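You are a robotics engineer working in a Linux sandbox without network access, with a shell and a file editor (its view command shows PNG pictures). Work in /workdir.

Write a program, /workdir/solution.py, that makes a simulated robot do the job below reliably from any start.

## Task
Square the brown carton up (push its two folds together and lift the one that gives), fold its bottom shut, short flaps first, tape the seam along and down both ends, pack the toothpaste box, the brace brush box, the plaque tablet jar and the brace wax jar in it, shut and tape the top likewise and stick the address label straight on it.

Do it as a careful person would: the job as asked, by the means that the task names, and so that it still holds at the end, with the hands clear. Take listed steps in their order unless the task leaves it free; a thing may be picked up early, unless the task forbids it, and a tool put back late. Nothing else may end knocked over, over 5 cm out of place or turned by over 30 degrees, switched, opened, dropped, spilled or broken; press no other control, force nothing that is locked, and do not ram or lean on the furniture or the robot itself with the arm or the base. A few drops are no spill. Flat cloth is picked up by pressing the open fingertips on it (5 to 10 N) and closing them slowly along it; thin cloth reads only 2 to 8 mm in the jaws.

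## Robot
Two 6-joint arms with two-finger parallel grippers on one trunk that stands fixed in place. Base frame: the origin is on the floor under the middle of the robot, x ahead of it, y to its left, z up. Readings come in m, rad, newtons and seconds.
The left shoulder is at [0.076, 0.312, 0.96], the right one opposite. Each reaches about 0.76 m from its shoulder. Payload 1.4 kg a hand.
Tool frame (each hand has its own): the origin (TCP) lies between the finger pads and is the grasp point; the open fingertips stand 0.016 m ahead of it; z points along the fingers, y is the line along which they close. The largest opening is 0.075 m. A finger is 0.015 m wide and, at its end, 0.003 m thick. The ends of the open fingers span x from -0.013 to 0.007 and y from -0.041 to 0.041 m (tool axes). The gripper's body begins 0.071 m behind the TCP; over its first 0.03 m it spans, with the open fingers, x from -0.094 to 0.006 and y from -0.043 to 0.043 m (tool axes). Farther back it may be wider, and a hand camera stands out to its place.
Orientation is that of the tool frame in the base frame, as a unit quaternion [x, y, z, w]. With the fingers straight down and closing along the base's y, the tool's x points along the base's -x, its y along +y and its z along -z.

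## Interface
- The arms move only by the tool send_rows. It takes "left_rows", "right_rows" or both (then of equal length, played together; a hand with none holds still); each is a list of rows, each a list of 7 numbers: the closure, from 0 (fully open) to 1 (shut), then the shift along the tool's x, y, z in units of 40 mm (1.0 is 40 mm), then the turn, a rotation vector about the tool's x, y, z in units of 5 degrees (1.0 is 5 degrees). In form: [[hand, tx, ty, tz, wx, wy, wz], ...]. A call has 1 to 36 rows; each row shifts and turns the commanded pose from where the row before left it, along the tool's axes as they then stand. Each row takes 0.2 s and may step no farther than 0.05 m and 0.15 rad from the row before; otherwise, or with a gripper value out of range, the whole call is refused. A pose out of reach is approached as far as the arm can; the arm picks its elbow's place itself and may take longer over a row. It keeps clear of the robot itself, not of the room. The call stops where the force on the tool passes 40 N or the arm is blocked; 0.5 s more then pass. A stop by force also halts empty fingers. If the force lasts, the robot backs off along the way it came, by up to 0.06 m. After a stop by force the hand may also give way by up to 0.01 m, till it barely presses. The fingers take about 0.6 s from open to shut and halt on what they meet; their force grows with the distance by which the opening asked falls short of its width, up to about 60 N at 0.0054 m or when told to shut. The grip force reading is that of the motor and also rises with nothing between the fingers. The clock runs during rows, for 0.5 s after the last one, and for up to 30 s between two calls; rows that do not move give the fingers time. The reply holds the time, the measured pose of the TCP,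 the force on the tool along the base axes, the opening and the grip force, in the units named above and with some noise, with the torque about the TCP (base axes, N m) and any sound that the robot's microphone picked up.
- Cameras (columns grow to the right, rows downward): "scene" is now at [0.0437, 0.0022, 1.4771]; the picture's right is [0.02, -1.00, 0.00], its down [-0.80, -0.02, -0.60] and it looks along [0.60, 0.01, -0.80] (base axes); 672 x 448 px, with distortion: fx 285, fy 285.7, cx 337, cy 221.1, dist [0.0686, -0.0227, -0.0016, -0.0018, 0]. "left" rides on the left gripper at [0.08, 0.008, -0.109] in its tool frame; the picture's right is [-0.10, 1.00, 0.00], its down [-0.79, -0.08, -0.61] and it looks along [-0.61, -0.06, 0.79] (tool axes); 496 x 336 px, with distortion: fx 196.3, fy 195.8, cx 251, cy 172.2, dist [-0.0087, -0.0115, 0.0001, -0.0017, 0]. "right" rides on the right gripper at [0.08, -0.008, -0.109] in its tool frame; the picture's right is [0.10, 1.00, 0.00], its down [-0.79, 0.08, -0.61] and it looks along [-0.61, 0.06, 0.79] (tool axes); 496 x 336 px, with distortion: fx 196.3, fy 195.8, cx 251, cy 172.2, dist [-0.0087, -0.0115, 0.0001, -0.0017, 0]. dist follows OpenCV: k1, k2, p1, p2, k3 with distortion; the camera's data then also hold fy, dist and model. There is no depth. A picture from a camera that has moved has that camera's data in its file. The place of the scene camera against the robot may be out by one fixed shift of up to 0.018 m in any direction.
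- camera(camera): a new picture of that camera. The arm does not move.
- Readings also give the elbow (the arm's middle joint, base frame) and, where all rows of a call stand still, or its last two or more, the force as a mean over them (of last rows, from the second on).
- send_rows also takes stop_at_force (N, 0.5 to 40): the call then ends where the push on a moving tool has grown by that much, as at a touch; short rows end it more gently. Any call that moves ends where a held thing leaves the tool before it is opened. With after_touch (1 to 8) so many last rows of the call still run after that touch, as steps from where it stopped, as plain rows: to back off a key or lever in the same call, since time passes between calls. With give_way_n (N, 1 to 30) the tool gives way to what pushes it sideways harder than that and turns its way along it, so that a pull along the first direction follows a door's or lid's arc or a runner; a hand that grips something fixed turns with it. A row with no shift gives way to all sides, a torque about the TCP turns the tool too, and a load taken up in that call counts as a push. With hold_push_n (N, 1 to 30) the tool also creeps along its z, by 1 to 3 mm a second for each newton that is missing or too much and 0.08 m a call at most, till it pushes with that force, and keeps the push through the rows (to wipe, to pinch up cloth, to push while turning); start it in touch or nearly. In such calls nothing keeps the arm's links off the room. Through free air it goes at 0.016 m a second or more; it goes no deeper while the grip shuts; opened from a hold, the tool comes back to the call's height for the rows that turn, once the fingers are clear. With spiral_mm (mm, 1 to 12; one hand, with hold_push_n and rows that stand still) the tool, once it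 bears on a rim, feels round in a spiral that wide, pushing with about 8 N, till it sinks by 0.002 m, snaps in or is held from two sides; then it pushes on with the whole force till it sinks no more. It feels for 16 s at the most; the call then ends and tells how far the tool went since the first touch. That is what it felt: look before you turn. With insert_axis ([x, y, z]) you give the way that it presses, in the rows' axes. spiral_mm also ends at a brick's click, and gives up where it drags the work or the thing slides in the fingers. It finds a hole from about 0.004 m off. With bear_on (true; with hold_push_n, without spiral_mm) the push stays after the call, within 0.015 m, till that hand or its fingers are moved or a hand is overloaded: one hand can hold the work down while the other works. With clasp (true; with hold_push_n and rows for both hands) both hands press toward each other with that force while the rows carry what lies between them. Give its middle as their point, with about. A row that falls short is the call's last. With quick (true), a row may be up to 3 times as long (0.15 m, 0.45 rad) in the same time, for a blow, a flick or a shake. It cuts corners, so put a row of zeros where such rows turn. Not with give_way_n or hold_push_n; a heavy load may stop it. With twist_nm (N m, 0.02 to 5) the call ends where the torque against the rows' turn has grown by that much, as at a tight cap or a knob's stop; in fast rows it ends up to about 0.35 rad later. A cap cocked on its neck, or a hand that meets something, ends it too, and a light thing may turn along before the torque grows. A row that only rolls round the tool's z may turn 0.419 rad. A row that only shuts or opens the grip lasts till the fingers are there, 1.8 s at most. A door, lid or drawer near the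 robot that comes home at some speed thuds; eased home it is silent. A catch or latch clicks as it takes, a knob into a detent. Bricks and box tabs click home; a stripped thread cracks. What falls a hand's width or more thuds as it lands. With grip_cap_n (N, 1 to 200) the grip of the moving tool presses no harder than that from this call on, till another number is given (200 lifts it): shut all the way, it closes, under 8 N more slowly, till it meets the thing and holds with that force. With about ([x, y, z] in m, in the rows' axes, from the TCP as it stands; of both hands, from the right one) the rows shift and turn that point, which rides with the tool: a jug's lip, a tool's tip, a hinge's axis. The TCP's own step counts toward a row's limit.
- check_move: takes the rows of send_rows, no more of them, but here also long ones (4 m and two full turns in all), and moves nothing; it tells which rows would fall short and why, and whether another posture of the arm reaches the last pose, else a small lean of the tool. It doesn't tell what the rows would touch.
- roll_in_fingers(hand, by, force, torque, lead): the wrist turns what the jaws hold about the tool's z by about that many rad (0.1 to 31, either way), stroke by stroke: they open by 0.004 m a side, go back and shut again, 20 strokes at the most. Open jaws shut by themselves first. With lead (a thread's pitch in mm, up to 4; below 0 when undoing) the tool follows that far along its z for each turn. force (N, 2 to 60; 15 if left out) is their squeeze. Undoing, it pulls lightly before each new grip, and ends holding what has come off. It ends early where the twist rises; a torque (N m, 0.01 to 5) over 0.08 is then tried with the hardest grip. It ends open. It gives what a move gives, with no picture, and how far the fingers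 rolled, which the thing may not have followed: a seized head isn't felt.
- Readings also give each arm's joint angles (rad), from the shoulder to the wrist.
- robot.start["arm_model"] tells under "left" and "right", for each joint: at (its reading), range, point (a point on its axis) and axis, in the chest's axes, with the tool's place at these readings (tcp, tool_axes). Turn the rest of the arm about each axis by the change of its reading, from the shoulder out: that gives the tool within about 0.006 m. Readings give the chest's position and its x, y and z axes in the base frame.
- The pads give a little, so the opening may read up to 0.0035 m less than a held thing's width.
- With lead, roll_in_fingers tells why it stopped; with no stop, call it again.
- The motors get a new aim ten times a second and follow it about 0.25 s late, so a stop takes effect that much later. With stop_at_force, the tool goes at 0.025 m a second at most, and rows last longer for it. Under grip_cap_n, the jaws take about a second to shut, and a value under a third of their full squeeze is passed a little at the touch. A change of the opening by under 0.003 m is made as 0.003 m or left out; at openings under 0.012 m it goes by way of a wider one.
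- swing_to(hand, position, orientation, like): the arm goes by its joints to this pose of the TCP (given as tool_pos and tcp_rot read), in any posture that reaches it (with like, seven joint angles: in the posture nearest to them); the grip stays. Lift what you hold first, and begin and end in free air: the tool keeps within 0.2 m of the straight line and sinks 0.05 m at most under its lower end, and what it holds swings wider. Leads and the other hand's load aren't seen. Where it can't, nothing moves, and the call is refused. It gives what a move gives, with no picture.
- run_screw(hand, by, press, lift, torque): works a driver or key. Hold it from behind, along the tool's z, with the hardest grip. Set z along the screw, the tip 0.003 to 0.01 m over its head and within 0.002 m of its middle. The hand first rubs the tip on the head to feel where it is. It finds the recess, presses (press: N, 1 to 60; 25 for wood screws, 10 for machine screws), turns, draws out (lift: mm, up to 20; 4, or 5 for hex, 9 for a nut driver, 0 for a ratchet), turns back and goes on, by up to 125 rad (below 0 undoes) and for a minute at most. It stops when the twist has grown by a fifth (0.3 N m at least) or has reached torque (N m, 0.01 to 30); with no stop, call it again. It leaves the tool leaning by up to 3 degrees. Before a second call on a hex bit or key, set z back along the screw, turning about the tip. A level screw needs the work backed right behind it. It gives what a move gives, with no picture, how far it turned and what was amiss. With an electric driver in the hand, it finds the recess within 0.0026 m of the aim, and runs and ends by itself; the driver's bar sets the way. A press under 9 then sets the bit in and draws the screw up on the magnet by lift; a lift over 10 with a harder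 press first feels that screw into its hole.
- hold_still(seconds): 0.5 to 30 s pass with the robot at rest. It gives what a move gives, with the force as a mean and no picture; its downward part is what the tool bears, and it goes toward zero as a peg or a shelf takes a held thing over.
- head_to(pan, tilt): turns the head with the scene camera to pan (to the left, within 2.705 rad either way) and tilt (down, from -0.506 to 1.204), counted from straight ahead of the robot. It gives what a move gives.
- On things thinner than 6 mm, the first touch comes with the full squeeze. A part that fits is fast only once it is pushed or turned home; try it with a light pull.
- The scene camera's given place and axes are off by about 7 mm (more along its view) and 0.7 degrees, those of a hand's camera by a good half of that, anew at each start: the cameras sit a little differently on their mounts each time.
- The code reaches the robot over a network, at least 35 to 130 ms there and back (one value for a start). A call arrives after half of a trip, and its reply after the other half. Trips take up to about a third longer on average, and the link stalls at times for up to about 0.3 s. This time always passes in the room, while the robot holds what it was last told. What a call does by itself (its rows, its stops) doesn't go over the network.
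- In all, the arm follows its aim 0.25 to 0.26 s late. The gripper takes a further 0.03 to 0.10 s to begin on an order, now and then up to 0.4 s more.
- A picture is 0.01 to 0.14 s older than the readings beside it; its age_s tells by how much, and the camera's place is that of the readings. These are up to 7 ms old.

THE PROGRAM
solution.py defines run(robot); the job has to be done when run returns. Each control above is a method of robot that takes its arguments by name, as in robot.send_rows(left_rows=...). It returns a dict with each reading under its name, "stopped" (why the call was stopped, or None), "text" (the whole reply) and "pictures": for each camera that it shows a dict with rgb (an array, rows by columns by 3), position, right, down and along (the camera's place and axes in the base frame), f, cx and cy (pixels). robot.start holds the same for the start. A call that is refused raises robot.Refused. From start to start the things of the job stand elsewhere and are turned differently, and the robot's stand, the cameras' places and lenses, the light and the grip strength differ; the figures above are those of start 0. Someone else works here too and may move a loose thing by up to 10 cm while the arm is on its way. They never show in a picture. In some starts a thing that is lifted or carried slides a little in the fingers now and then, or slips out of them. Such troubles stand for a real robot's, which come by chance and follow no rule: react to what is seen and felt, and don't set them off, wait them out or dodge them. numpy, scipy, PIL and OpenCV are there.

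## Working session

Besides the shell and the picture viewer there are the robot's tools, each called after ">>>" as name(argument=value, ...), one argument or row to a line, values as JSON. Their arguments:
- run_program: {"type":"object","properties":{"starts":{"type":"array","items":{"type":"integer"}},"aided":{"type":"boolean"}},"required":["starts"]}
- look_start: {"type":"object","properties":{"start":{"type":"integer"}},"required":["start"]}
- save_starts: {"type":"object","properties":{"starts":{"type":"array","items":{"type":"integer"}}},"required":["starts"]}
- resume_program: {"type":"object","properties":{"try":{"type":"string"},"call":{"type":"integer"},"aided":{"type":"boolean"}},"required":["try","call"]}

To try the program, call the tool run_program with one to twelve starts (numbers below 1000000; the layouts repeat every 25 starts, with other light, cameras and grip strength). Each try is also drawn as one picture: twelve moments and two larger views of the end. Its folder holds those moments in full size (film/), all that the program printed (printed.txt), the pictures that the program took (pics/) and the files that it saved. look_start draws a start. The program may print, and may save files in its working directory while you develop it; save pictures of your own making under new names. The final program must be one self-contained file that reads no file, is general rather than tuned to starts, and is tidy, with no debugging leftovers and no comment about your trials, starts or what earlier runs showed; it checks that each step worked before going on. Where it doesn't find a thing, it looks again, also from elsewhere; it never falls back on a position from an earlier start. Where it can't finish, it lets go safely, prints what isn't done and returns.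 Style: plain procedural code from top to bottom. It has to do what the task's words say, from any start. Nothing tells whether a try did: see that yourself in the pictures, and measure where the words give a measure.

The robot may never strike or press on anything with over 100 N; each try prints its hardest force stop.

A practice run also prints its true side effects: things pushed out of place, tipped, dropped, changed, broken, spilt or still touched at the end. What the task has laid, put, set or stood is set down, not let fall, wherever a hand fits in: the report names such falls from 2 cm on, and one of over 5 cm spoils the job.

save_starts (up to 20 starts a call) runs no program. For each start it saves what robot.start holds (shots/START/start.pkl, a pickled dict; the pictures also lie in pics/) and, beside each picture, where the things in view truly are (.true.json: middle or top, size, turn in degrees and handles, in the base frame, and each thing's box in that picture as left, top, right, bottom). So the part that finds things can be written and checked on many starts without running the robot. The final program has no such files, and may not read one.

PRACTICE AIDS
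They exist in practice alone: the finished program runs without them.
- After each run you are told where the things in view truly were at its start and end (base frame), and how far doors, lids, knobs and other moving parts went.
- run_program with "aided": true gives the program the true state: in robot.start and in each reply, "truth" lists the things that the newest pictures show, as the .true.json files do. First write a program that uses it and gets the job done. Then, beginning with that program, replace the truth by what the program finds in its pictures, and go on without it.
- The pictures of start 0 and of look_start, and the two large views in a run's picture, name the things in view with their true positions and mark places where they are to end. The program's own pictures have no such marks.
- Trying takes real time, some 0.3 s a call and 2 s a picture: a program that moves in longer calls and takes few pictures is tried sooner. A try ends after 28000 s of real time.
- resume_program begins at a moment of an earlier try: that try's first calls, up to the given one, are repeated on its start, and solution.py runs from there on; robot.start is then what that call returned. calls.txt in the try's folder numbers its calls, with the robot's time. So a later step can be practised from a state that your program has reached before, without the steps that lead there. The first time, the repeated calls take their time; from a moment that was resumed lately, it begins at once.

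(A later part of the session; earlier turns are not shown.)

View /workdir/tmp/m.png

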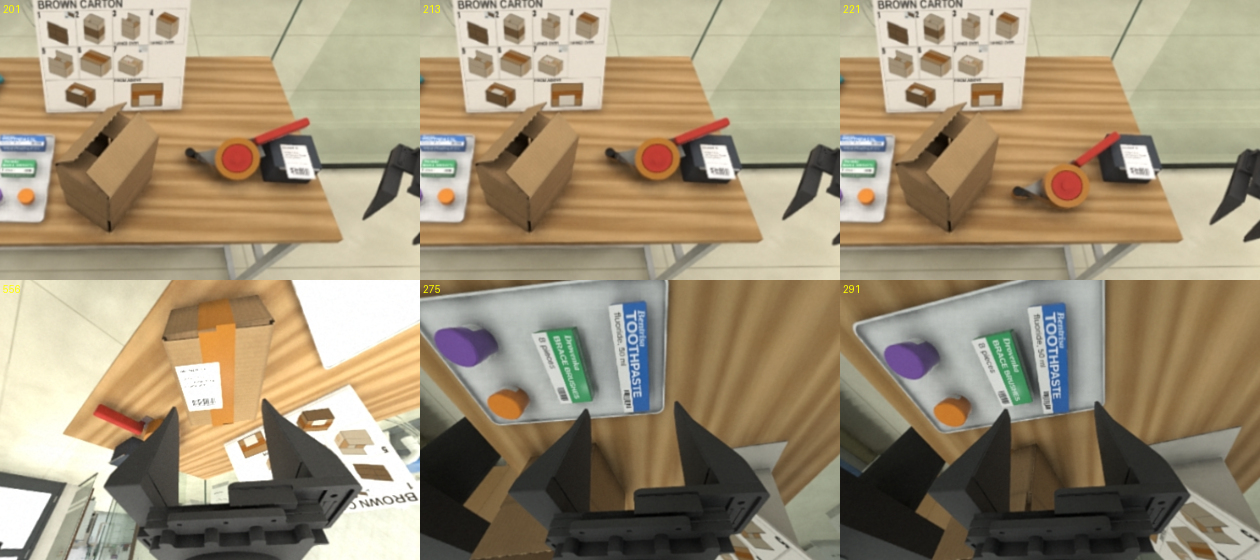

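```bash
cd /workdir && grep -n "merit" dev/job.py dev/core.py | head -20; grep -n "^def " dev/job.py | head -150; wc -l dev/job.py dev/core.py
```

```text
dev/job.py:339:            gun.merit = _; return gun
dev/job.py:360:    def merit(R):
dev/job.py:368:    R = max((lean(azimuth, tilt) for azimuth in range(-60, 61, 15) for tilt in range(10, 51, 5)), key=merit); say("  draw", mm(start), mm(shift), round(turn), np.round(R[:, 2], 2), round(merit(R), 1))
dev/job.py:369:    require(merit(R) > -3, "the tape gun lies out of reach")
dev/job.py:572:    def merit(rival):
dev/job.py:577:    return max((changed(box, np.r_[np.zeros(4), (angle - box.upper[flap]) * np.eye(4)[flap]]) for angle in angles), key=merit)
dev/job.py:1025:    def merit(azimuth):
dev/job.py:1030:    return max(range(-90, 91, 30) if lying.yaw is None else (lying.yaw, lying.yaw + 180), key=merit)
3:def within(box, v, u, height):
8:def relative(box, point):
12:def outside(points, box, half=(0.0735, 0.1035)):
19:def sample(view, points):
26:def faces(box):
33:def unevenness(view, points):
42:def likely_places(view, box, reach, turn):
53:def expect(box, place=0.012, yaw=4.0, skew=2.0, flaps=3.0):
59:def accept(result):
64:def find_carton(*guesses, reach=0.12, turn=20, **doubts):
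81:def glance(side, view=None):
90:def facing(target, R, distance):
95:def correct(measure, measured, doubt):
102:def calibrate_mount(side, views):
122:def calibrate():
157:def coloured(view, colour, points):
162:def colour_map(view, colour, height, middle, half):
169:def morphed(mask, operation, width):
173:def patch(view, colour, height, sides, near, reach, join=0.005, yaw=0):
190:def gun_marks(side):
203:def by_handle(view, gun):
209:def see_gun(view, near, reach):
225:def survey():
236:def plan():
252:def lying(gun, lift=0.0):
257:def holding(roller, G, force=(0, 0, 0), carried=1.0, grasp=None):
264:def held_gun():
269:def find_gun():
280:def grip_gun(way, cap=200):
299:def take_gun(way):
306:def aloft(place):
312:def lay_gun(place):
321:def parking_place():
343:def clearance(p, R):
350:def lane():
355:def draw_gun():
379:def turn_gun_over():
403:def park_gun():
425:def put_gun_back():
435:def slide(points, goals, turns, force):
452:def drag(box, c, yaw, spots, turns, force):
461:def make_room():
485:def square_up():
533:def pinching(slant, pitch):
538:def stand_up():
566:def variant(**changes):
570:def best_angle(views, box, flap):
580:def recheck(guess, *doubtful, reach=0.05, **doubts):
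602:def crease(box, flap):
609:def leading(R, out, angle, gap):
615:def on_flap(side, flap, R, angle, reach, push=0.0, clear=0.0, inward=0.0, lift=0.0, gap=0.0, lead=0.0):
628:def felt(side, flap, near):
636:def toward(flap, tilt, roll=0):
641:def break_crease(side, flap, R, gap, push, brace):
658:def break_short_creases():
683:def fold_short_flaps():
701:def turn_carton():
723:def along_seam(tilt):
728:def over_far_flap(outward):
733:def fold_near_flap():
755:def fold_far_flap():
786:def on_top(v, u, height=0.0):
791:def rolling(u, height, pitch, along=0.0, down=0.0, v=0.0):
798:def aside():
803:def straddle(height, down=0.0, back=0.0):
808:def steady(height, down=0.0, v=0.05):
813:def rips():
818:def align_gun(view):
833:def shut_long_flaps():
845:def tape_first_end(push):
862:def tape_seam():
871:def tape_second_end(push):
884:def cut_tape():
897:def tape():
919:def bring_round(c, yaw):
931:def tumble():
958:def article(name, colour, sides, off_middle, dip, place, hand):
972:def postures(item):
981:def match_item(view, item, middle, sides, foot, top, yaw):
999:def see_item(view, item, near, reach):
1013:def eased(side, point, R, axis=None):
1023:def approach(item, lying):
1033:def locate(item):
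1048:def pick(item, lying):
1066:def overhang(view, item, lying):
1074:def put_in(item, lying):
1092:def packed(item):
1101:def pack(item):
1114:def see_label(view, height, near, reach, yaw=0):
1128:def pinch_at(point, yaw, pitch, gap=None, offset=np.zeros(3), twist=0):
1134:def take_label():
1162:def seen_from(view, point, A):
1167:def stick_label():
1202:def check_label():
1213:def let_go():
1237:def attempt(step, *states, flaps=()):
1252:def shut_and_tape():
1260:def run(robot):
 1293 dev/job.py
  553 dev/core.py
 1846 total
```

```bash
cd /workdir && cat tools/final.py && cat tools/ed.py
```

```text
# final.py [out] : the program without the development traces
import re,sys,ast
src=open('/workdir/dev/core.py').read()+open('/workdir/dev/job.py').read()
src='\n'.join(re.sub(r'; (tr\(|say\(|mark\(|S\.round).*','',l) for l in src.split('\n'))
src=re.sub(r'except Trouble as trouble:\n\s+pass\n','except Trouble:\n',src)
tree=ast.parse(src)
import builtins
names={n.id for n in ast.walk(tree) if isinstance(n,ast.Name) and isinstance(n.ctx,ast.Load)}
bound={n.id for n in ast.walk(tree) if isinstance(n,ast.Name) and isinstance(n.ctx,ast.Store)}|{n.name for n in ast.walk(tree) if isinstance(n,(ast.FunctionDef,ast.ClassDef,ast.ExceptHandler))}|{n.arg for n in ast.walk(tree) if isinstance(n,ast.arg)}|{(a.asname or a.name) for n in ast.walk(tree) if isinstance(n,(ast.Import,ast.ImportFrom)) for a in n.names}
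print('undefined:',names-bound-set(dir(builtins)),'unused:',bound-names-{None,'_','run'},'lines:',src.count('\n'),'longest:',max(map(len,src.split('\n'))))
open(sys.argv[1] if len(sys.argv)>1 else '/workdir/solution.py','w').write(src)
class Ed:
    def __init__(s,p): s.p='/workdir/dev/'+p+'.py'; s.s=open(s.p).read()
    def __call__(s,a,b,n=1):
        assert s.s.count(a)==n,(a,s.s.count(a)); s.s=s.s.replace(a,b); s.save()
    def span(s,a,b,new):
        i=s.s.index(a); j=s.s.index(b,i); s.s=s.s[:i]+new+s.s[j:]; s.save()
    def save(s): open(s.p,'w').write(s.s)
```

```bash
cd /workdir && sed -n 1,435p dev/job.py
```

```text
def within(box, v, u, height):
    """A point given by its place over the carton's footprint and its height over the table."""
    return box.c + rz(box.yaw) @ V(v, u, height)


def relative(box, point):
    return (point - box.c) @ rz(box.yaw)


def outside(points, box, half=(0.0735, 0.1035)):
    """How far points lie from a rectangle on the table, by default the footprint of the standing carton."""
    return np.linalg.norm(np.maximum(abs(relative(box, points))[..., :2] - half, 0), axis=-1)


# ---------------------------------------------------------------- finding the carton, and calibrating on it

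def sample(view, points):
    """Log colours at these points of the room."""
    uv = pixels(view, points).astype(np.float32)
    colours = cv2.remap(view.log, uv.reshape(-1, uv.shape[-2], 2), None, cv2.INTER_LINEAR)
    return colours.reshape(*uv.shape[:-1], 3)


def faces(box):
    """Points spread over the carton's panels."""
    quads, shares = carton_quads(box), np.linspace(0.08, 0.92, 4)
    return np.concatenate([quads[:, 0] + a * (quads[:, 1] - quads[:, 0]) + b * (quads[:, 3] - quads[:, 0])
                           for a in shares for b in shares])


def unevenness(view, points):
    """How far the colours at these points are from being one and the same brown, or tape."""
    colours = sample(view, points)
    warmth = colours[..., 0] - colours[..., 2]
    middle = np.median(warmth, axis=-1)
    off = warmth - middle[..., None]
    return np.where(S.taped & (off > 0.28), 0, np.minimum(abs(off), 0.1)).mean(-1) + (abs(middle - 0.65) > 0.35)


def likely_places(view, box, reach, turn):
    """Places around the expected one at which the carton's outline would hold the most even brown."""
    steps = np.arange(-reach, reach + 0.001, 0.012)
    shifts = np.array([V(x, y, 0) for x in steps for y in steps])
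    points, ranked = faces(box) - box.c, []
    for yaw in np.arange(-turn, turn + 1, 5):
        uneven = unevenness(view, box.c + shifts[:, None] + points @ rz(yaw).T)
        ranked.append((uneven.min(), *shifts[uneven.argmin(), :2], yaw))
    return [changed(box, np.r_[t[1:], np.zeros(5)]) for t in sorted(ranked)[:4]]


def expect(box, place=0.012, yaw=4.0, skew=2.0, flaps=3.0):
    """Follow the carton anew from this guess, with these doubts."""
    S.box = S.guess = box
    follow(np.r_[place, place, yaw, skew, np.broadcast_to(flaps, 4)])


def accept(result):
    believe(result)
    S.box = changed(S.guess, S.x[N:])


def find_carton(*guesses, reach=0.12, turn=20, **doubts):
    """With the arms out of the way, search the scene picture for the carton in any of the guessed states."""
    rest()
    view, results = look("scene"), []
    for box in [box for guess in guesses for box in [guess] + likely_places(view, guess, reach, turn)]:
        expect(box, **doubts)
        result = sight(view, shape_of(box))
        view.p, view.R = camera_pose("scene", view.picture, result.x)
        results.append((result.score - 800 * unevenness(view, faces(changed(box, result.x[N:]))), result, box))
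    _, result, box = max(results, key=lambda entry: entry[0]); say("  scene", [f"{e[0]:.0f}/{e[1].score:.0f}" for e in results], f"{result.share:.2f}")
    require(result.share > 0.3, "the carton is not to be seen")
    expect(box, **doubts)
    accept(result)
    S.view = develop("scene", view.picture)
    return S.box


def glance(side, view=None):
    """Improve what is known of the carton and of this arm from its camera. Tells whether the carton was there."""
    result = sight(view or look(side), shape_of(S.guess))
    there = result.count * result.share > 7
    if there:
        accept(result)
    return there


def facing(target, R, distance):
    """The pose from which a hand's camera has the target just above its fingertips."""
    return target - distance * unit(R @ V(-0.36, 0, 1)) - R @ V(0.08, 0, -0.109), R, JAWS


def correct(measure, measured, doubt):
    """A Kalman step for a direct measurement."""
    H = np.array([(measure(S.x + step) - measure(S.x)) / 1e-4 for step in 1e-4 * np.eye(len(S.x))]).T
    gain = np.linalg.solve(H @ S.P @ H.T + doubt ** 2 * np.eye(len(H)), H @ S.P).T
    believe(SimpleNamespace(x=S.x + gain @ (measured - measure(S.x)), P=S.P - gain @ H @ S.P))


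def calibrate_mount(side, views):
    """Place a hand's camera by its open fingertips, the only dark things that all its views share."""
    def expected(x):
        (offset, mount), x = S.mount[side], x[FIRST[side]:]
        corners = np.array([V(0.005, y, TIP) for y in (-0.039, 0.039)])
        return pixels(views[0], corners, (offset + x[9:12], turned(x[12:15]) @ mount)).ravel()

    light, found = np.max([view.rgb[..., 0] for view in views], axis=0).astype(np.float32), []
    for u, v in np.rint(expected(S.x)).astype(int).reshape(2, 2):
        patch = cv2.resize(light[v - 18:v + 22, u - 22:u + 22], None, fx=4, fy=4, interpolation=cv2.INTER_CUBIC)
        dark = patch < (np.percentile(patch, 4) + np.percentile(patch[:40], 30)) / 2
        labels = cv2.connectedComponents(dark.astype(np.uint8))[1]
        rows, columns = np.nonzero(labels == np.bincount(labels[-8:][dark[-8:]], minlength=2).argmax())
        top = rows < rows.min() + 5
        found += [u - 22 + (columns[top].mean() - 1.5) / 4, v - 18 + (rows.min() - 2) / 4]
    error = found - expected(S.x)
    if abs(error).max() < 17 and abs(error[1] - error[3]) < 3.5:
        correct(expected, V(*found), 0.7)


def calibrate():
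    """Find the flat carton, then learn each arm's joint offsets from three views of it."""
    S.x, S.P = np.zeros(N), np.diag(DOUBT ** 2)
    box = find_carton(S.box, reach=0.2, turn=30, skew=0.2, flaps=0.3)
    S.tint["scene"] = np.median(sample(S.view, faces(box)), axis=0)
    for side, s in MIRROR.items():
        views = []
        for azimuth, tilt, roll in ((40, 22, 0), (65, 30, 75), (45, 25, -65)):
            swing(**{side: facing(within(box, 0, -0.07, 0), lean(azimuth * s, tilt, roll * s), 0.32)}, wait=1)
            views.append(look(side))
        rest(side)
        calibrate_mount(side, views)
        require(sum(glance(side, view) for view in views) > 1, "the carton was not to be seen from the hand")
        S.tint[side] = np.median([np.median(sample(view, faces(S.box)[::2]), axis=0) for view in views], axis=0)
    box = S.box
    require(size(find_carton(box, skew=0.2, flaps=0.3).c - box.c) < 0.008, "the carton has moved")


# ---------------------------------------------------------------- finding the other things by their colours

# Each test takes red over green, green over blue and lightness, all as logarithms and relative to the carton.
COLOURS = {
    "red": lambda a, b, light: (a > 0.42) & (b < 0.12),
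    "orange": lambda a, b, light: (a > 0.1) & (a < 0.5) & (b > 0.25),
    "purple": lambda a, b, light: (a > -0.1) & (b < -0.6),
    "green": lambda a, b, light: (a < -0.42) & (b > -0.22),
    "blue": lambda a, b, light: (a < -0.27) & (b < -0.48) & (b < 0.6 * a - 0.1),
    "dark": lambda a, b, light: (b < -0.25) & (a > -0.5) & (light < -0.25),
    "white": lambda a, b, light: (b < -0.15) & (light > 0.25),
    "grey": lambda a, b, light: (abs(a + 0.2) < 0.13) & (abs(b + 0.31) < 0.15),
    "not wood": lambda a, b, light: b < -0.15,
}
CELL = 0.0015


def coloured(view, colour, points):
    c = sample(view, points) - S.tint[view.name]
    return COLOURS[colour](c[..., 0] - c[..., 1], c[..., 1] - c[..., 2], c.mean(-1)) & (c.mean(-1) > -2.5)


def colour_map(view, colour, height, middle, half):
    """Where a level square shows the colour, with x along the columns, and the place of its first cell."""
    xs, ys = middle[:2, None] + np.arange(-half, half, CELL)
    points = np.stack(np.broadcast_arrays(xs, ys[:, None], TABLE + height), -1)
    return coloured(view, colour, points).astype(np.uint8), points[0, 0, :2]


def morphed(mask, operation, width):
    return cv2.morphologyEx(mask, operation, cv2.getStructuringElement(cv2.MORPH_ELLIPSE, (int(width / CELL) | 1,) * 2))


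def patch(view, colour, height, sides, near, reach, join=0.005, yaw=0):
    """The patch of a colour, this high over the table and near a place and yaw, whose sides are most like those given."""
    mask, origin = colour_map(view, colour, height, near, reach + sides[0])
    for operation, width in ((cv2.MORPH_OPEN, 0.004), (cv2.MORPH_CLOSE, join), (cv2.MORPH_OPEN, min(sides[1] / 4, 0.018))):
        mask = morphed(mask, operation, width)
        contours = cv2.findContours(mask, cv2.RETR_EXTERNAL, cv2.CHAIN_APPROX_NONE)[0]
        cv2.drawContours(mask, contours, -1, 1, cv2.FILLED)
    found = []
    for contour in contours:
        corners = cv2.boxPoints(cv2.minAreaRect(contour)) * CELL + origin
        short, long = sorted(corners[[0, 2]] - corners[1], key=size)
        misfit = max(abs(size(long) - sides[0]), abs(size(short) - sides[1])) / (0.012 + 0.12 * sides[0])
        if misfit < 1 and size(corners.mean(0) - near[:2]) < reach:
            found.append(SimpleNamespace(c=on_table(corners.mean(0)), yaw=yaw + wrap(heading(long) - yaw, 180), misfit=misfit))
    return min(found, key=lambda thing: thing.misfit, default=None)


def gun_marks(side):
    """Groups of points on the lying gun, each with its colour and weight. Upside down, a side plate covers the roll."""
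    handle = [V(x, 0, 0.038) for x in np.linspace(-0.06, 0.04, 8)]
    around = [V(x, y, 0.035) for x in (-0.06, -0.02, 0.02) for y in (-0.03, 0.03)] + [V(-0.085, 0, 0.035)] * 2
    rim = [HUB + V(0.048 * cos(a), 0.048 * sin(a), 0.048) for a in range(-15, 196, 30)]
    hub = [HUB + V(0.025 * cos(a), 0.025 * sin(a), 0.055) for a in range(0, 360, 45)]
    plate = [V(x, y, 0.058) for x in (0.07, 0.11, 0.15) for y in (-0.018, 0.018)] + [V(0.18, -0.012, 0.065), V(0.205, -0.03, 0.065)]
    head = [(rim, "orange", 1), (rim, "red", 0.5), (hub, "red", 0.25)]
    if side < 0:
        head = [(plate, "grey", 1), (rim[2:6], "grey", -1), (around, "grey", -0.5), (rim[2:6], "orange", 0.25)]
    return [(points * V(1, side, 1), colour, weight) for points, colour, weight in [(handle, "red", 1), (around, "red", -1), *head]]


def by_handle(view, gun):
    """The gun placed exactly by its handle, if that is about where it is expected."""
    handle = patch(view, "red", 0.025 + 0.004 * gun.side, (0.133, 0.03), gun.c, 0.035, yaw=gun.yaw)
    return handle and SimpleNamespace(c=handle.c, yaw=handle.yaw, side=gun.side)


def see_gun(view, near, reach):
    """The lying gun, by the middle of its handle. Its yaw points to the roller; its side is -1 if it lies upside down."""
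    mask, origin = colour_map(view, "red", 0.04, near, reach)
    cells = np.argwhere(morphed(mask, cv2.MORPH_OPEN, 0.012)[::3, ::3])
    if not len(cells):
        return None
    places, found = np.c_[origin + 3 * CELL * cells[:, ::-1], np.full(len(cells), TABLE)], []
    for side in (1, -1):
        marks = gun_marks(side)
        for yaw in range(-180, 180, 3):
            scores = sum(weight * coloured(view, colour, places[:, None] + points @ rz(yaw).T).mean(1) for points, colour, weight in marks)
            found.append(SimpleNamespace(c=places[scores == scores.max()].mean(0), yaw=yaw, side=side, score=scores.max()))
    gun = max(found, key=lambda gun: gun.score); say("  gun", view.name, mm(gun.c[:2]), gun.yaw, gun.side, round(gun.score, 2))
    return (by_handle(view, gun) or gun) if gun.score > 1.6 else None


def survey():
    """Note where the tray, the gun, the label feeder and the table's front edge are."""
    view, c = look("scene"), S.box.c
    S.tray = patch(view, "not wood", 0.008, (0.282, 0.172), c + 0.24 * Y, 0.2)
    S.gun = see_gun(view, c - 0.33 * Y, 0.3)
    S.feeder = patch(view, "dark", 0.0375, (0.16, 0.155), c - 0.48 * Y, 0.25, join=0.012)
    require(S.tray and S.gun and S.feeder, "the tray, the tape gun and the label feeder are not all to be seen")
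    line = on_table(S.tray.c) - np.arange(0.15, 0.3, CELL)[:, None] * X
    S.front = line[coloured(view, "not wood", line).argmax(), 0]


def plan():
    """Choose where the carton is squared up, where it is stood and packed, where it is taped, and where the gun waits."""
    S.spot = on_table(V(max(0.39, S.tray.c[0] - 0.1), S.tray.c[1] - 0.245))
    S.stand = on_table(V(max(0.42, S.tray.c[0] - 0.11), min(S.spot[1], 0.03)))
    S.bench = carton(V(min(S.tray.c[0] + 0.045, 0.465), min(S.tray.c[1] - 0.25, 0.02)), 54, 90)
    S.parking = parking_place(); say("park", mm(S.parking.c), round(S.parking.yaw))


# ---------------------------------------------------------------- the tape gun

# Places in the gun's axes, from the middle of its handle: x toward the roller, y toward the roll, z up as it lies.
ROLLER, HUB, WEIGHT = V(0.233, -0.032, 0), V(0.122, 0.03, 0), V(0.112, 0.016, -0.004)
GRASPS = {"plain": (V(0.018, 0, -0.002), lean(0, 20)), "reversed": (V(0.047, 0, -0.002), lean(0, 20, 180)),
          "from the far side": (V(0.02, 0, -0.002), lean(0, -20, 180)), "by the end": (V(-0.045, 0, 0), lean(0, 0, 180))}


def lying(gun, lift=0.0):
    """The place of the roller and the axes of a gun on the table."""
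    return gun.c + rz(gun.yaw) @ ROLLER + (0.029 + lift) * Z, rz(gun.yaw)


def holding(roller, G, force=(0, 0, 0), carried=1.0, grasp=None):
    """The way point at which the held gun has this roller place and these axes, and pushes with a force."""
    offset, R = grasp or S.grasp
    loads = (4 * carried * Z, roller + G @ (WEIGHT - ROLLER)), (V(*force), roller)
    return loaded("right", roller + G @ (offset - ROLLER), G @ R, *loads)


def held_gun():
    (p, R), (offset, turn) = pose("right"), S.grasp
    return p + R @ turn.T @ (ROLLER - offset), R @ turn.T


def find_gun():
    """Look for the gun in the scene picture, or else from the right hand, which sees behind the carton."""
    rest()
    gun = see_gun(look("scene"), V(0.55, -0.2), 0.45)
    if not gun:
        swing(right=at("right", V(0.5, -0.25, 1.0), lean(35, 30), gap=JAWS), wait=1)
        gun = see_gun(look("right"), V(0.65, -0.1), 0.3)
    require(gun, "the tape gun is not to be seen")
    return gun


def grip_gun(way, cap=200):
    def over(lift, back=0.0):
        roller, G = lying(S.gun, lift)
        return (*holding(roller - back * G[:, 0], G, carried=0), 0.055)

    S.grasp = GRASPS[way]
    for _ in range(4):
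        swing(right=over(0.1, 0.04 * (way == "plain")), wait=1)
        view = look("right")
        before, S.gun = S.gun, by_handle(view, S.gun) or see_gun(view, S.gun.c, 0.15) or find_gun()
        if size(S.gun.c - before.c) < 0.02:
            break
    S.home = S.home or S.gun
    swing(right=over(0.08))
    go(right=[over(0.05), over(0)], step=0.015)
    grip("right", 0, cap, wait=3 if cap > 60 else 12, thing="gun")
    require(0.017 < opening("right") < 0.026, "the tape gun's handle was missed")


def take_gun(way):
    grip_gun(way)
    S.pivot["right"] = S.grasp[1].T @ (ROLLER - S.grasp[0])
    go(right=holding(*lying(S.gun, 0.015)), step=0.01)
    go(right=[holding(*lying(S.gun, 0.08)), aloft(S.gun)], step=0.025)


def aloft(place):
    """The gun flat above a place, higher than the label feeder and away from the carton."""
    roller, G = lying(place, 0.1)
    return holding(roller - max(roller[1] - S.bench.c[1] + 0.21, 0.04) * Y, G)


def lay_gun(place):
    swing(right=aloft(place))
    go(right=[holding(*lying(place, lift)) for lift in (0.08, 0.012)], step=0.03)
    go(right=holding(*lying(place, -0.002), carried=0), step=0.005)
    S.gun, S.pivot["right"] = place, TIP * Z
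    grip("right", 0.055, wait=2)
    go(right=(aim("right")[0] + 0.1 * Z, None))


def parking_place():
    """A free place where the gun lies across the arm, so that the wrist can take it in either grasp."""
    def beside(c, half):
        return outside(points, SimpleNamespace(c=c, yaw=0), half)

    discs = np.array([V(-0.065, 0, 0), V(0, 0, 0), V(0.06, 0, 0), HUB, V(0.19, -0.01, 0), ROLLER])
    radii, ranked = V(0.05, 0.04, 0.035, 0.058, 0.03, 0.02), []
    for x in np.arange(0.25, 0.59, 0.015):
        for y in np.arange(-0.52, -0.2, 0.015):
            for across in (67, 76, 85, 94, 103):
                gun = SimpleNamespace(c=on_table(V(x, y)), yaw=heading(V(x - 0.06, y + 0.3)) + across)
                points = gun.c + discs @ rz(gun.yaw).T
                gaps = np.min([beside(S.bench.c, 0) - 0.127, beside(S.bench.c - 0.05 * X, (0.12, 0.105)),
                               beside(S.feeder.c - 0.01 * X, (0.075, 0.064)), S.tray.c[0] + 0.19 - points[:, 0]], axis=0)
                margin = min((gaps - radii).min(), points[3, 0] - S.front - 0.05, 0.035)
                ranked.append((margin - 0.0004 * abs(across - 85) - 0.01 * size(points[3] - S.gun.c), gun))
    for _, gun in sorted(ranked, key=lambda entry: -entry[0]):
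        if min(room("right", *holding(*lying(gun, lift), grasp=grasp)) for grasp in (GRASPS["plain"], GRASPS["reversed"]) for lift in (0, 0.1)) > 5:
            gun.merit = _; return gun
    raise Trouble("there is no room to turn the tape gun")


def clearance(p, R):
    """How far a hand at this pose keeps from the carton and the label feeder."""
    points = p + np.array([V(0, 0, 0), V(-0.044, 0, -0.09), V(0.09, 0, -0.118)]) @ R.T
    feeder = np.hypot(outside(points, S.feeder, 0.06), np.maximum(points[:, 2] - TABLE - 0.075, 0))
    return (np.minimum(outside(points, S.box), feeder) - V(0.025, 0.055, 0.025)).min()


def lane():
    """The y of the free strip of table between the carton and the label feeder."""
    return (S.bench.c[1] + S.feeder.c[1]) / 2 - 0.035


def draw_gun():
    """Press on the roll of a gun that cannot be gripped where it lies, and slide it into the lane, lengthwise and nearer."""
    def press(share, R, lift=0.0, down=0.0):
        return at("right", start + share * shift + lift * Z, rz(share * turn) @ R, down * (0.4 * share * unit(shift) - Z), 0.05)

    def merit(R):
        poses = [press(share, R)[:2] for share in (0, 0.5, 1)]
        return min(6, *[room("right", *p) for p in poses], *[500 * clearance(*p) for p in poses]) - R[2, 2]

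    start = S.gun.c + rz(S.gun.yaw) @ (WEIGHT * V(1, S.gun.side, 0)) + 0.057 * Z
    aside = lane() - start[1]
    shift = V(max(S.front + 0.1, 0.4) - start[0] if abs(aside) < 0.07 else 0, aside, 0)
    shift, turn = unit(shift) * min(size(shift), 0.14), -np.clip(wrap(S.gun.yaw, 180), -35, 35)
    R = max((lean(azimuth, tilt) for azimuth in range(-60, 61, 15) for tilt in range(10, 51, 5)), key=merit); say("  draw", mm(start), mm(shift), round(turn), np.round(R[:, 2], 2), round(merit(R), 1))
    require(merit(R) > -3, "the tape gun lies out of reach")
    swing(right=press(0, R, 0.08))
    go(right=press(0, R, 0.02), step=0.02)
    go(right=[press(0, R, -0.002), press(0, R, down=10)], step=0.005); tr("on roll", mm(tips("right") - start))
    go(right=[press(share, R, down=10) for share in (0.5, 1)], step=0.008, turn=2.3); tr("drawn", mm(tips("right") - start))
    point, R = tips("right"), pose("right")[1]
    go(right=[at("right", point, R, -4 * Z), at("right", point + 0.06 * Z, R)], step=0.015)
    find_carton(S.box, reach=0.08)


def turn_gun_over():
    """Grip the handle's end so lightly that the gun hangs down from the fingers, and lay it in the lane on its other side."""
    def hand(point, R, load=4.0):
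        return loaded("right", point, R, (load * Z, point))

    def arc(foot, angle, yaw, lift=0.0):
        return foot + 0.28 * (Z * sin(angle) - rz(yaw)[:, 0] * cos(angle)) + (0.029 - 0.017 * sin(angle) + lift) * Z

    grip_gun("by the end", 12)
    yaw, R = S.gun.yaw, aim("right")[1]
    foot = S.gun.c + 0.235 * rz(yaw)[:, 0]
    go(right=[hand(arc(foot - back * rz(yaw)[:, 0], angle, yaw), R, 2) for angle, back in ((20, 0), (45, 0.06), (70, 0.13))], step=0.012); tr("raised", *gn())
    go(right=hand(arc(foot - 0.21 * rz(yaw)[:, 0], 90, yaw, 0.025), R), step=0.012); tr("hangs", *gn())
    grip("right", 0, thing="gun")
    foot = on_table(V(max(S.front + 0.33, 0.64), lane()))
    swing(right=hand(arc(foot - 0.21 * X, 90, 0, 0.035), lean(0, 20))); tr("turned", *gn())
    go(right=[hand(arc(foot - 0.12 * X, 70, 0, 0.035), lean(0, 35)), hand(arc(foot, 45, 0, 0.03), lean(0, 55))], step=0.012, turn=3)
    go(right=[hand(arc(foot, angle, 0), lean(0, tilt), 0) for angle, tilt in ((35, 55), (20, 45), (6, 30))], step=0.012, turn=3); tr("low", *gn())
    grip("right", 0, 12, thing="gun")
    go(right=hand(arc(foot, 0, 0, -0.002), lean(0, 25), -3), step=0.005); tr("laid", *gn())
    grip("right", 0.055, wait=2)
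    go(right=(aim("right")[0] + 0.1 * Z, None))


def park_gun():
    """Bring the gun to its parking place, right side up, from wherever it lies."""
    def fits(way):
        poses = [holding(*lying(place, lift), grasp=GRASPS[way]) for place in (S.gun, S.parking) for lift in (0, 0.1)]
        return clearance(*poses[0]) > 0 and min(room("right", *p) for p in poses) > -2

    for _ in range(10):
        gun = S.gun = find_gun()
        parked = size(gun.c - S.parking.c) < 0.05 and abs(wrap(gun.yaw - S.parking.yaw)) < 25
        ways = [way for way in list(GRASPS)[:3] if fits(way) and (gun.c + rz(gun.yaw) @ HUB)[1] < S.box.c[1] - 0.15]; say("  ways", parked, ways)
        if parked and gun.side > 0:
            return
        if parked:
            turn_gun_over()
        elif ways:
            take_gun(ways[0])
            lay_gun(S.parking)
        else:
            draw_gun()
    raise Trouble("the tape gun cannot be fetched")


def put_gun_back():
    park_gun()
    take_gun("plain")
    lay_gun(S.home)
    gun = find_gun()
    require(size(gun.c - S.home.c) < 0.035 and abs(wrap(gun.yaw - S.home.yaw)) < 20, "the tape gun is not back in its place")


# ---------------------------------------------------------------- squaring the carton up

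def slide(points, goals, turns, force):
```

```bash
cd /workdir && sed -n 1110,1293p dev/job.py
```

```text
LABEL, PINCH = V(0.102, 0.066), 0.036


def see_label(view, height, near, reach, yaw=0):
    """The place and yaw at which the label's outline has most white inside it and least around it."""
    mask, origin = colour_map(view, "white", height, near, reach + 48 * CELL)
    mask = cv2.GaussianBlur(morphed(mask, cv2.MORPH_CLOSE, 0.008).astype(np.float32), (0, 0), 1.2)
    grid, found = np.stack(np.meshgrid(*[np.arange(-48, 49) * CELL] * 2), -1), []
    for turn in np.arange(yaw - 40, yaw + 40, 1.0):
        beyond = (abs(grid @ rz(turn)[:2, :2]) - LABEL / 2).max(-1)
        inside = np.clip(0.5 - beyond / CELL, 0, 1)
        around = (1 - inside) * (beyond < 0.008)
        _, score, _, cell = cv2.minMaxLoc(cv2.matchTemplate(mask, (inside / inside.sum() - around / around.sum()).astype(np.float32), cv2.TM_CCORR))
        found.append(SimpleNamespace(c=on_table(origin + (V(*cell) + 48) * CELL), yaw=turn, score=score))
    return max((label for label in found if label.score > 0.45), key=lambda label: label.score, default=None)


def pinch_at(point, yaw, pitch, gap=None, offset=np.zeros(3), twist=0):
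    """Jaws across the label's end, which points along yaw and down by pitch, and sits in them with an offset and twist."""
    A = rz(yaw) @ rot(Y, pitch) @ rz(-twist)
    return at("right", point - A @ offset, A @ lean(-35, 90, 90), gap=gap)


def take_label():
    """Raise the end of the label that stands out of the feeder on the lower finger, pinch it there and lift it off."""
    near = S.feeder.c - 0.03 * X
    for _ in range(4):
        swing(right=facing(near + 0.075 * Z, lean(-20, 10), 0.2), wait=1)
        label = see_label(look("right"), 0.075, near, 0.14)
        if not label:
            rest()
            near = (see_label(look("scene"), 0.075, S.feeder.c, 0.2) or SimpleNamespace(c=near)).c
        elif size(label.c - near) > 0.03:
            near = label.c
        else:
            break
    require(label, "the label is not to be seen on its feeder"); say("  label", mm(label.c), round(label.yaw, 1))

    def end(x, y, z, pitch, gap=None):
        return pinch_at(label.c + rz(label.yaw) @ V(x - PINCH, y, 0.075 + z), label.yaw, pitch, gap)

    swing(right=end(-0.03, 0.01, 0.05, 48, 0.05), wait=1)
    label = see_label(look("right"), 0.075, label.c, 0.015, label.yaw); say("  closer", label and (mm(label.c), label.yaw, round(label.score, 2)))
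    require(label, "the label has moved")
    go(right=[end(-0.015, 0.005, 0.008, 48), end(0.002, 0, -0.002, 48)], step=0.01); tr("under", mm(tips("right") - label.c))
    go(right=[end(0.006, 0, 0.002, 48, 0.041), end(0.01, 0, 0.006, 48, 0.032)], step=0.003, wait=2); tr("touch", mm(tips("right") - label.c), mm(TRUTH.get("address label", {}).get("centre", 0)))
    go(right=[end(0.009, 0, 0.014, 48, 0.025), end(0.008, 0, 0.022, 48, 0.015)], step=0.004)
    grip("right", 0, cap=20, thing="label"); tr("pinched", opening("right"), mm(tips("right") - label.c), mm(TRUTH.get("address label", {}).get("centre", 0)))
    go(right=[end(-0.005, 0, 0.045, 55), end(-0.02, 0, 0.12, 55)], step=0.006)


def seen_from(view, point, A):
    """The view in a frame in which the plane through a point with the axes A is the table top, and the point its origin."""
    return SimpleNamespace(**{**vars(view), "p": (view.p - point) @ A + TABLE * Z, "R": A.T @ view.R})


def stick_label():
    """Land the label's free end on the near flap and lower the rest. The left hand pins it while the right one pulls off."""
    def arc(angle, pitch, lift=-0.003, beyond=0.0, ahead=0.0):
        point = on_top(-0.03, ahead + LABEL[0] / 2 - (length + beyond) * cos(angle), (length + beyond) * sin(angle) + lift)
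        return pinch_at(point, S.box.yaw + 90, pitch, offset=offset, twist=twist)

    def dab(u, height=0.0, down=0.0):
        return at("left", on_top(-0.03, u, height), along_seam(40), -down * Z, 0.03)

    if not S.held["right"]:
        take_label()
    length, offset, twist = LABEL[0] / 2 + PINCH, np.zeros(3), 0
    swing(left=facing(on_top(0, 0.05), along_seam(20), 0.28), wait=1)
    require(glance("left"), "the carton has moved")
    go(left=facing(on_top(-0.03, 0.09, 0.07), along_seam(20), 0.25))
    swing(right=arc(65, 62, 0.025, ahead=0.06), wait=3)
    A = rz(S.box.yaw + 90) @ rot(Y, 66)
    label = see_label(seen_from(look("left"), tips("right") + PINCH * A[:, 0], A), 0, np.zeros(3), 0.03)
    S.held["right"] = label and "label"
    require(label, "the label is not in the fingers"); say("  in hand", mm(label.c), round(label.yaw, 1))
    length, offset, twist = length + label.c[0], (label.c[1] - (PINCH + label.c[0]) * sin(label.yaw)) * Y, label.yaw
    go(right=arc(65, 62, 0.02), step=0.012)
    go(right=[arc(65, 62, 0.012), arc(62, 60), arc(50, 55), arc(35, 50), arc(20, 45), arc(10, 42)], step=0.005); tr("laid", *lab())
    swing(left=dab(0.03, 0.05))
    go(left=[dab(0.012, 0.015), dab(0.008, -0.001), dab(0.008, 0, 11)], step=0.005); tr("pinned", *lab())
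    grip("right", 0.015)
    go(right=arc(6, 42, 0, 0.038), step=0.005); tr("pulled", *lab())
    go(right=arc(25, 50, 0, 0.06), step=0.01)
    rest("right")
    go(left=[dab(0.008, 0, 4), dab(0.008, 0.012)], step=0.006)
    for u in (-0.04, -0.014, 0.038):
        go(left=[dab(u, 0.012), dab(u, -0.001), dab(u, 0, 5), dab(u, 0.012)], step=0.006)
    rest()


def check_label():
    swing(left=facing(on_top(0, 0.04), along_seam(15), 0.27), wait=1)
    view = look("left")
    require(glance("left", view), "the carton has moved")
    label = see_label(view, on_top(0, 0)[2] - TABLE, on_top(-0.03, 0), 0.05, S.box.yaw + 90); say("  on top", label and (mm(relative(S.box, label.c)), round(label.yaw - S.box.yaw - 90, 1)))
    require(label and abs(label.yaw - S.box.yaw - 90) < 8, "the label does not lie straight on the carton")
    rest()


# ---------------------------------------------------------------- the job

def let_go():
    """Draw the hands out of the work. The gun and an item go back to where they were taken; the label stays in the fingers."""
    for side in SIDES:
        (p, R), thing = pose(side), S.held[side]
        with suppress(Trouble):
            if thing == "gun" and opening(side) > 0.015:
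                go(right=(p + 0.08 * Z, R), step=0.02)
                if held_gun()[1][2, 2] < 0.8:
                    go(right=aside(), step=0.03)
                lay_gun(S.gun)
            elif thing == "item" and opening(side) > 0.015:
                go(left=[(V(p[0], p[1], max(p[2], TABLE + OVER + TIP)), R)] * (p[2] > TABLE + 0.1 or outside(p, S.box) == 0) + S.way_back[:-1], step=0.025)
                go(left=S.way_back[-1], step=0.008)
        with suppress(Trouble):
            S.pivot[side] = TIP * Z
            if S.held[side] not in (None, "label"):
                grip(side, min(opening(side) + 0.025, JAWS))
            p, R = pose(side)
            if size(p - REST[side][0]) > 0.03:
                go(**{side: (p - 0.05 * R[:, 2], R)}, step=0.02)
        with suppress(Trouble):
            rest(side)


def attempt(step, *states, flaps=()):
    """Do a step. After a mishap, find the carton again and start over. It may have got into other states, or had flaps bent."""
    for tries_left in (3, 2, 1, 0):
        try:
            return step()
        except Trouble as trouble:
            pass; say("MISHAP", trouble, frames(trouble)); tr("then")
            if not tries_left:
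                raise
        let_go()
        with suppress(Trouble):
            if find_carton(S.box, *[variant(**state) for state in states]).skew < 165:
                recheck(S.box, *flaps, flaps=8, skew=4); mark("again")


def shut_and_tape():
    attempt(fold_short_flaps, {"upper": V(0, 88, 0, 88)}, flaps=(LEFT, RIGHT)); mark("short")
    attempt(turn_carton, {"yaw": 35}, {"yaw": S.bench.yaw}); mark("turn")
    attempt(fold_near_flap, flaps=(NEAR,)); mark("near")
    attempt(fold_far_flap, flaps=(FAR,)); mark("far")
    attempt(tape, {"upper": V(50, 90, 50, 90)}, {"upper": V(90, 90, 90, 90)}); mark("tape")


def run(robot):
    begin(robot)
    undone = ["squaring the carton up", "shutting and taping its bottom", "packing it", "shutting and taping its top", "labelling it"]
    try:
        rest()
        S.robot.head_to(pan=0.0, tilt=1.05)
        attempt(calibrate)
        attempt(survey)
        plan(); mark("cal")
        attempt(square_up, *[{"skew": skew} for skew in (178, 150, 125, 100)]); mark("square")
        undone.pop(0)
        attempt(stand_up, {"lying": False, "c": S.stand, "yaw": 10}); mark("stand")
        shut_and_tape()
        undone.pop(0)
        attempt(park_gun)
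        attempt(tumble, *[{"lying": lying, "lower": 90, "upper": np.zeros(4)} for lying in (True, False)]); S.round = 1; mark("tumble")
        attempt(stand_up, {"lying": False, "c": S.stand, "yaw": 10}); mark("stand")
        for item in ITEMS:
            attempt(lambda: pack(item)); mark(item.name)
        undone.pop(0)
        attempt(lambda: recheck(S.box)); mark("filled")
        shut_and_tape()
        undone.pop(0)
        try:
            attempt(put_gun_back); mark("gun")
        except Trouble as trouble:
            let_go()
            print(f"The tape gun is not put back, because {trouble}."); say("GAVE UP the gun", trouble)
        attempt(stick_label); tr("label", *lab())
        attempt(check_label)
        print("The carton is packed, taped and labelled.")
    except Trouble as trouble:
        let_go()
        print(f"Stopped because {trouble}. Not done: {', '.join(undone)}."); say("GAVE UP", trouble)
```

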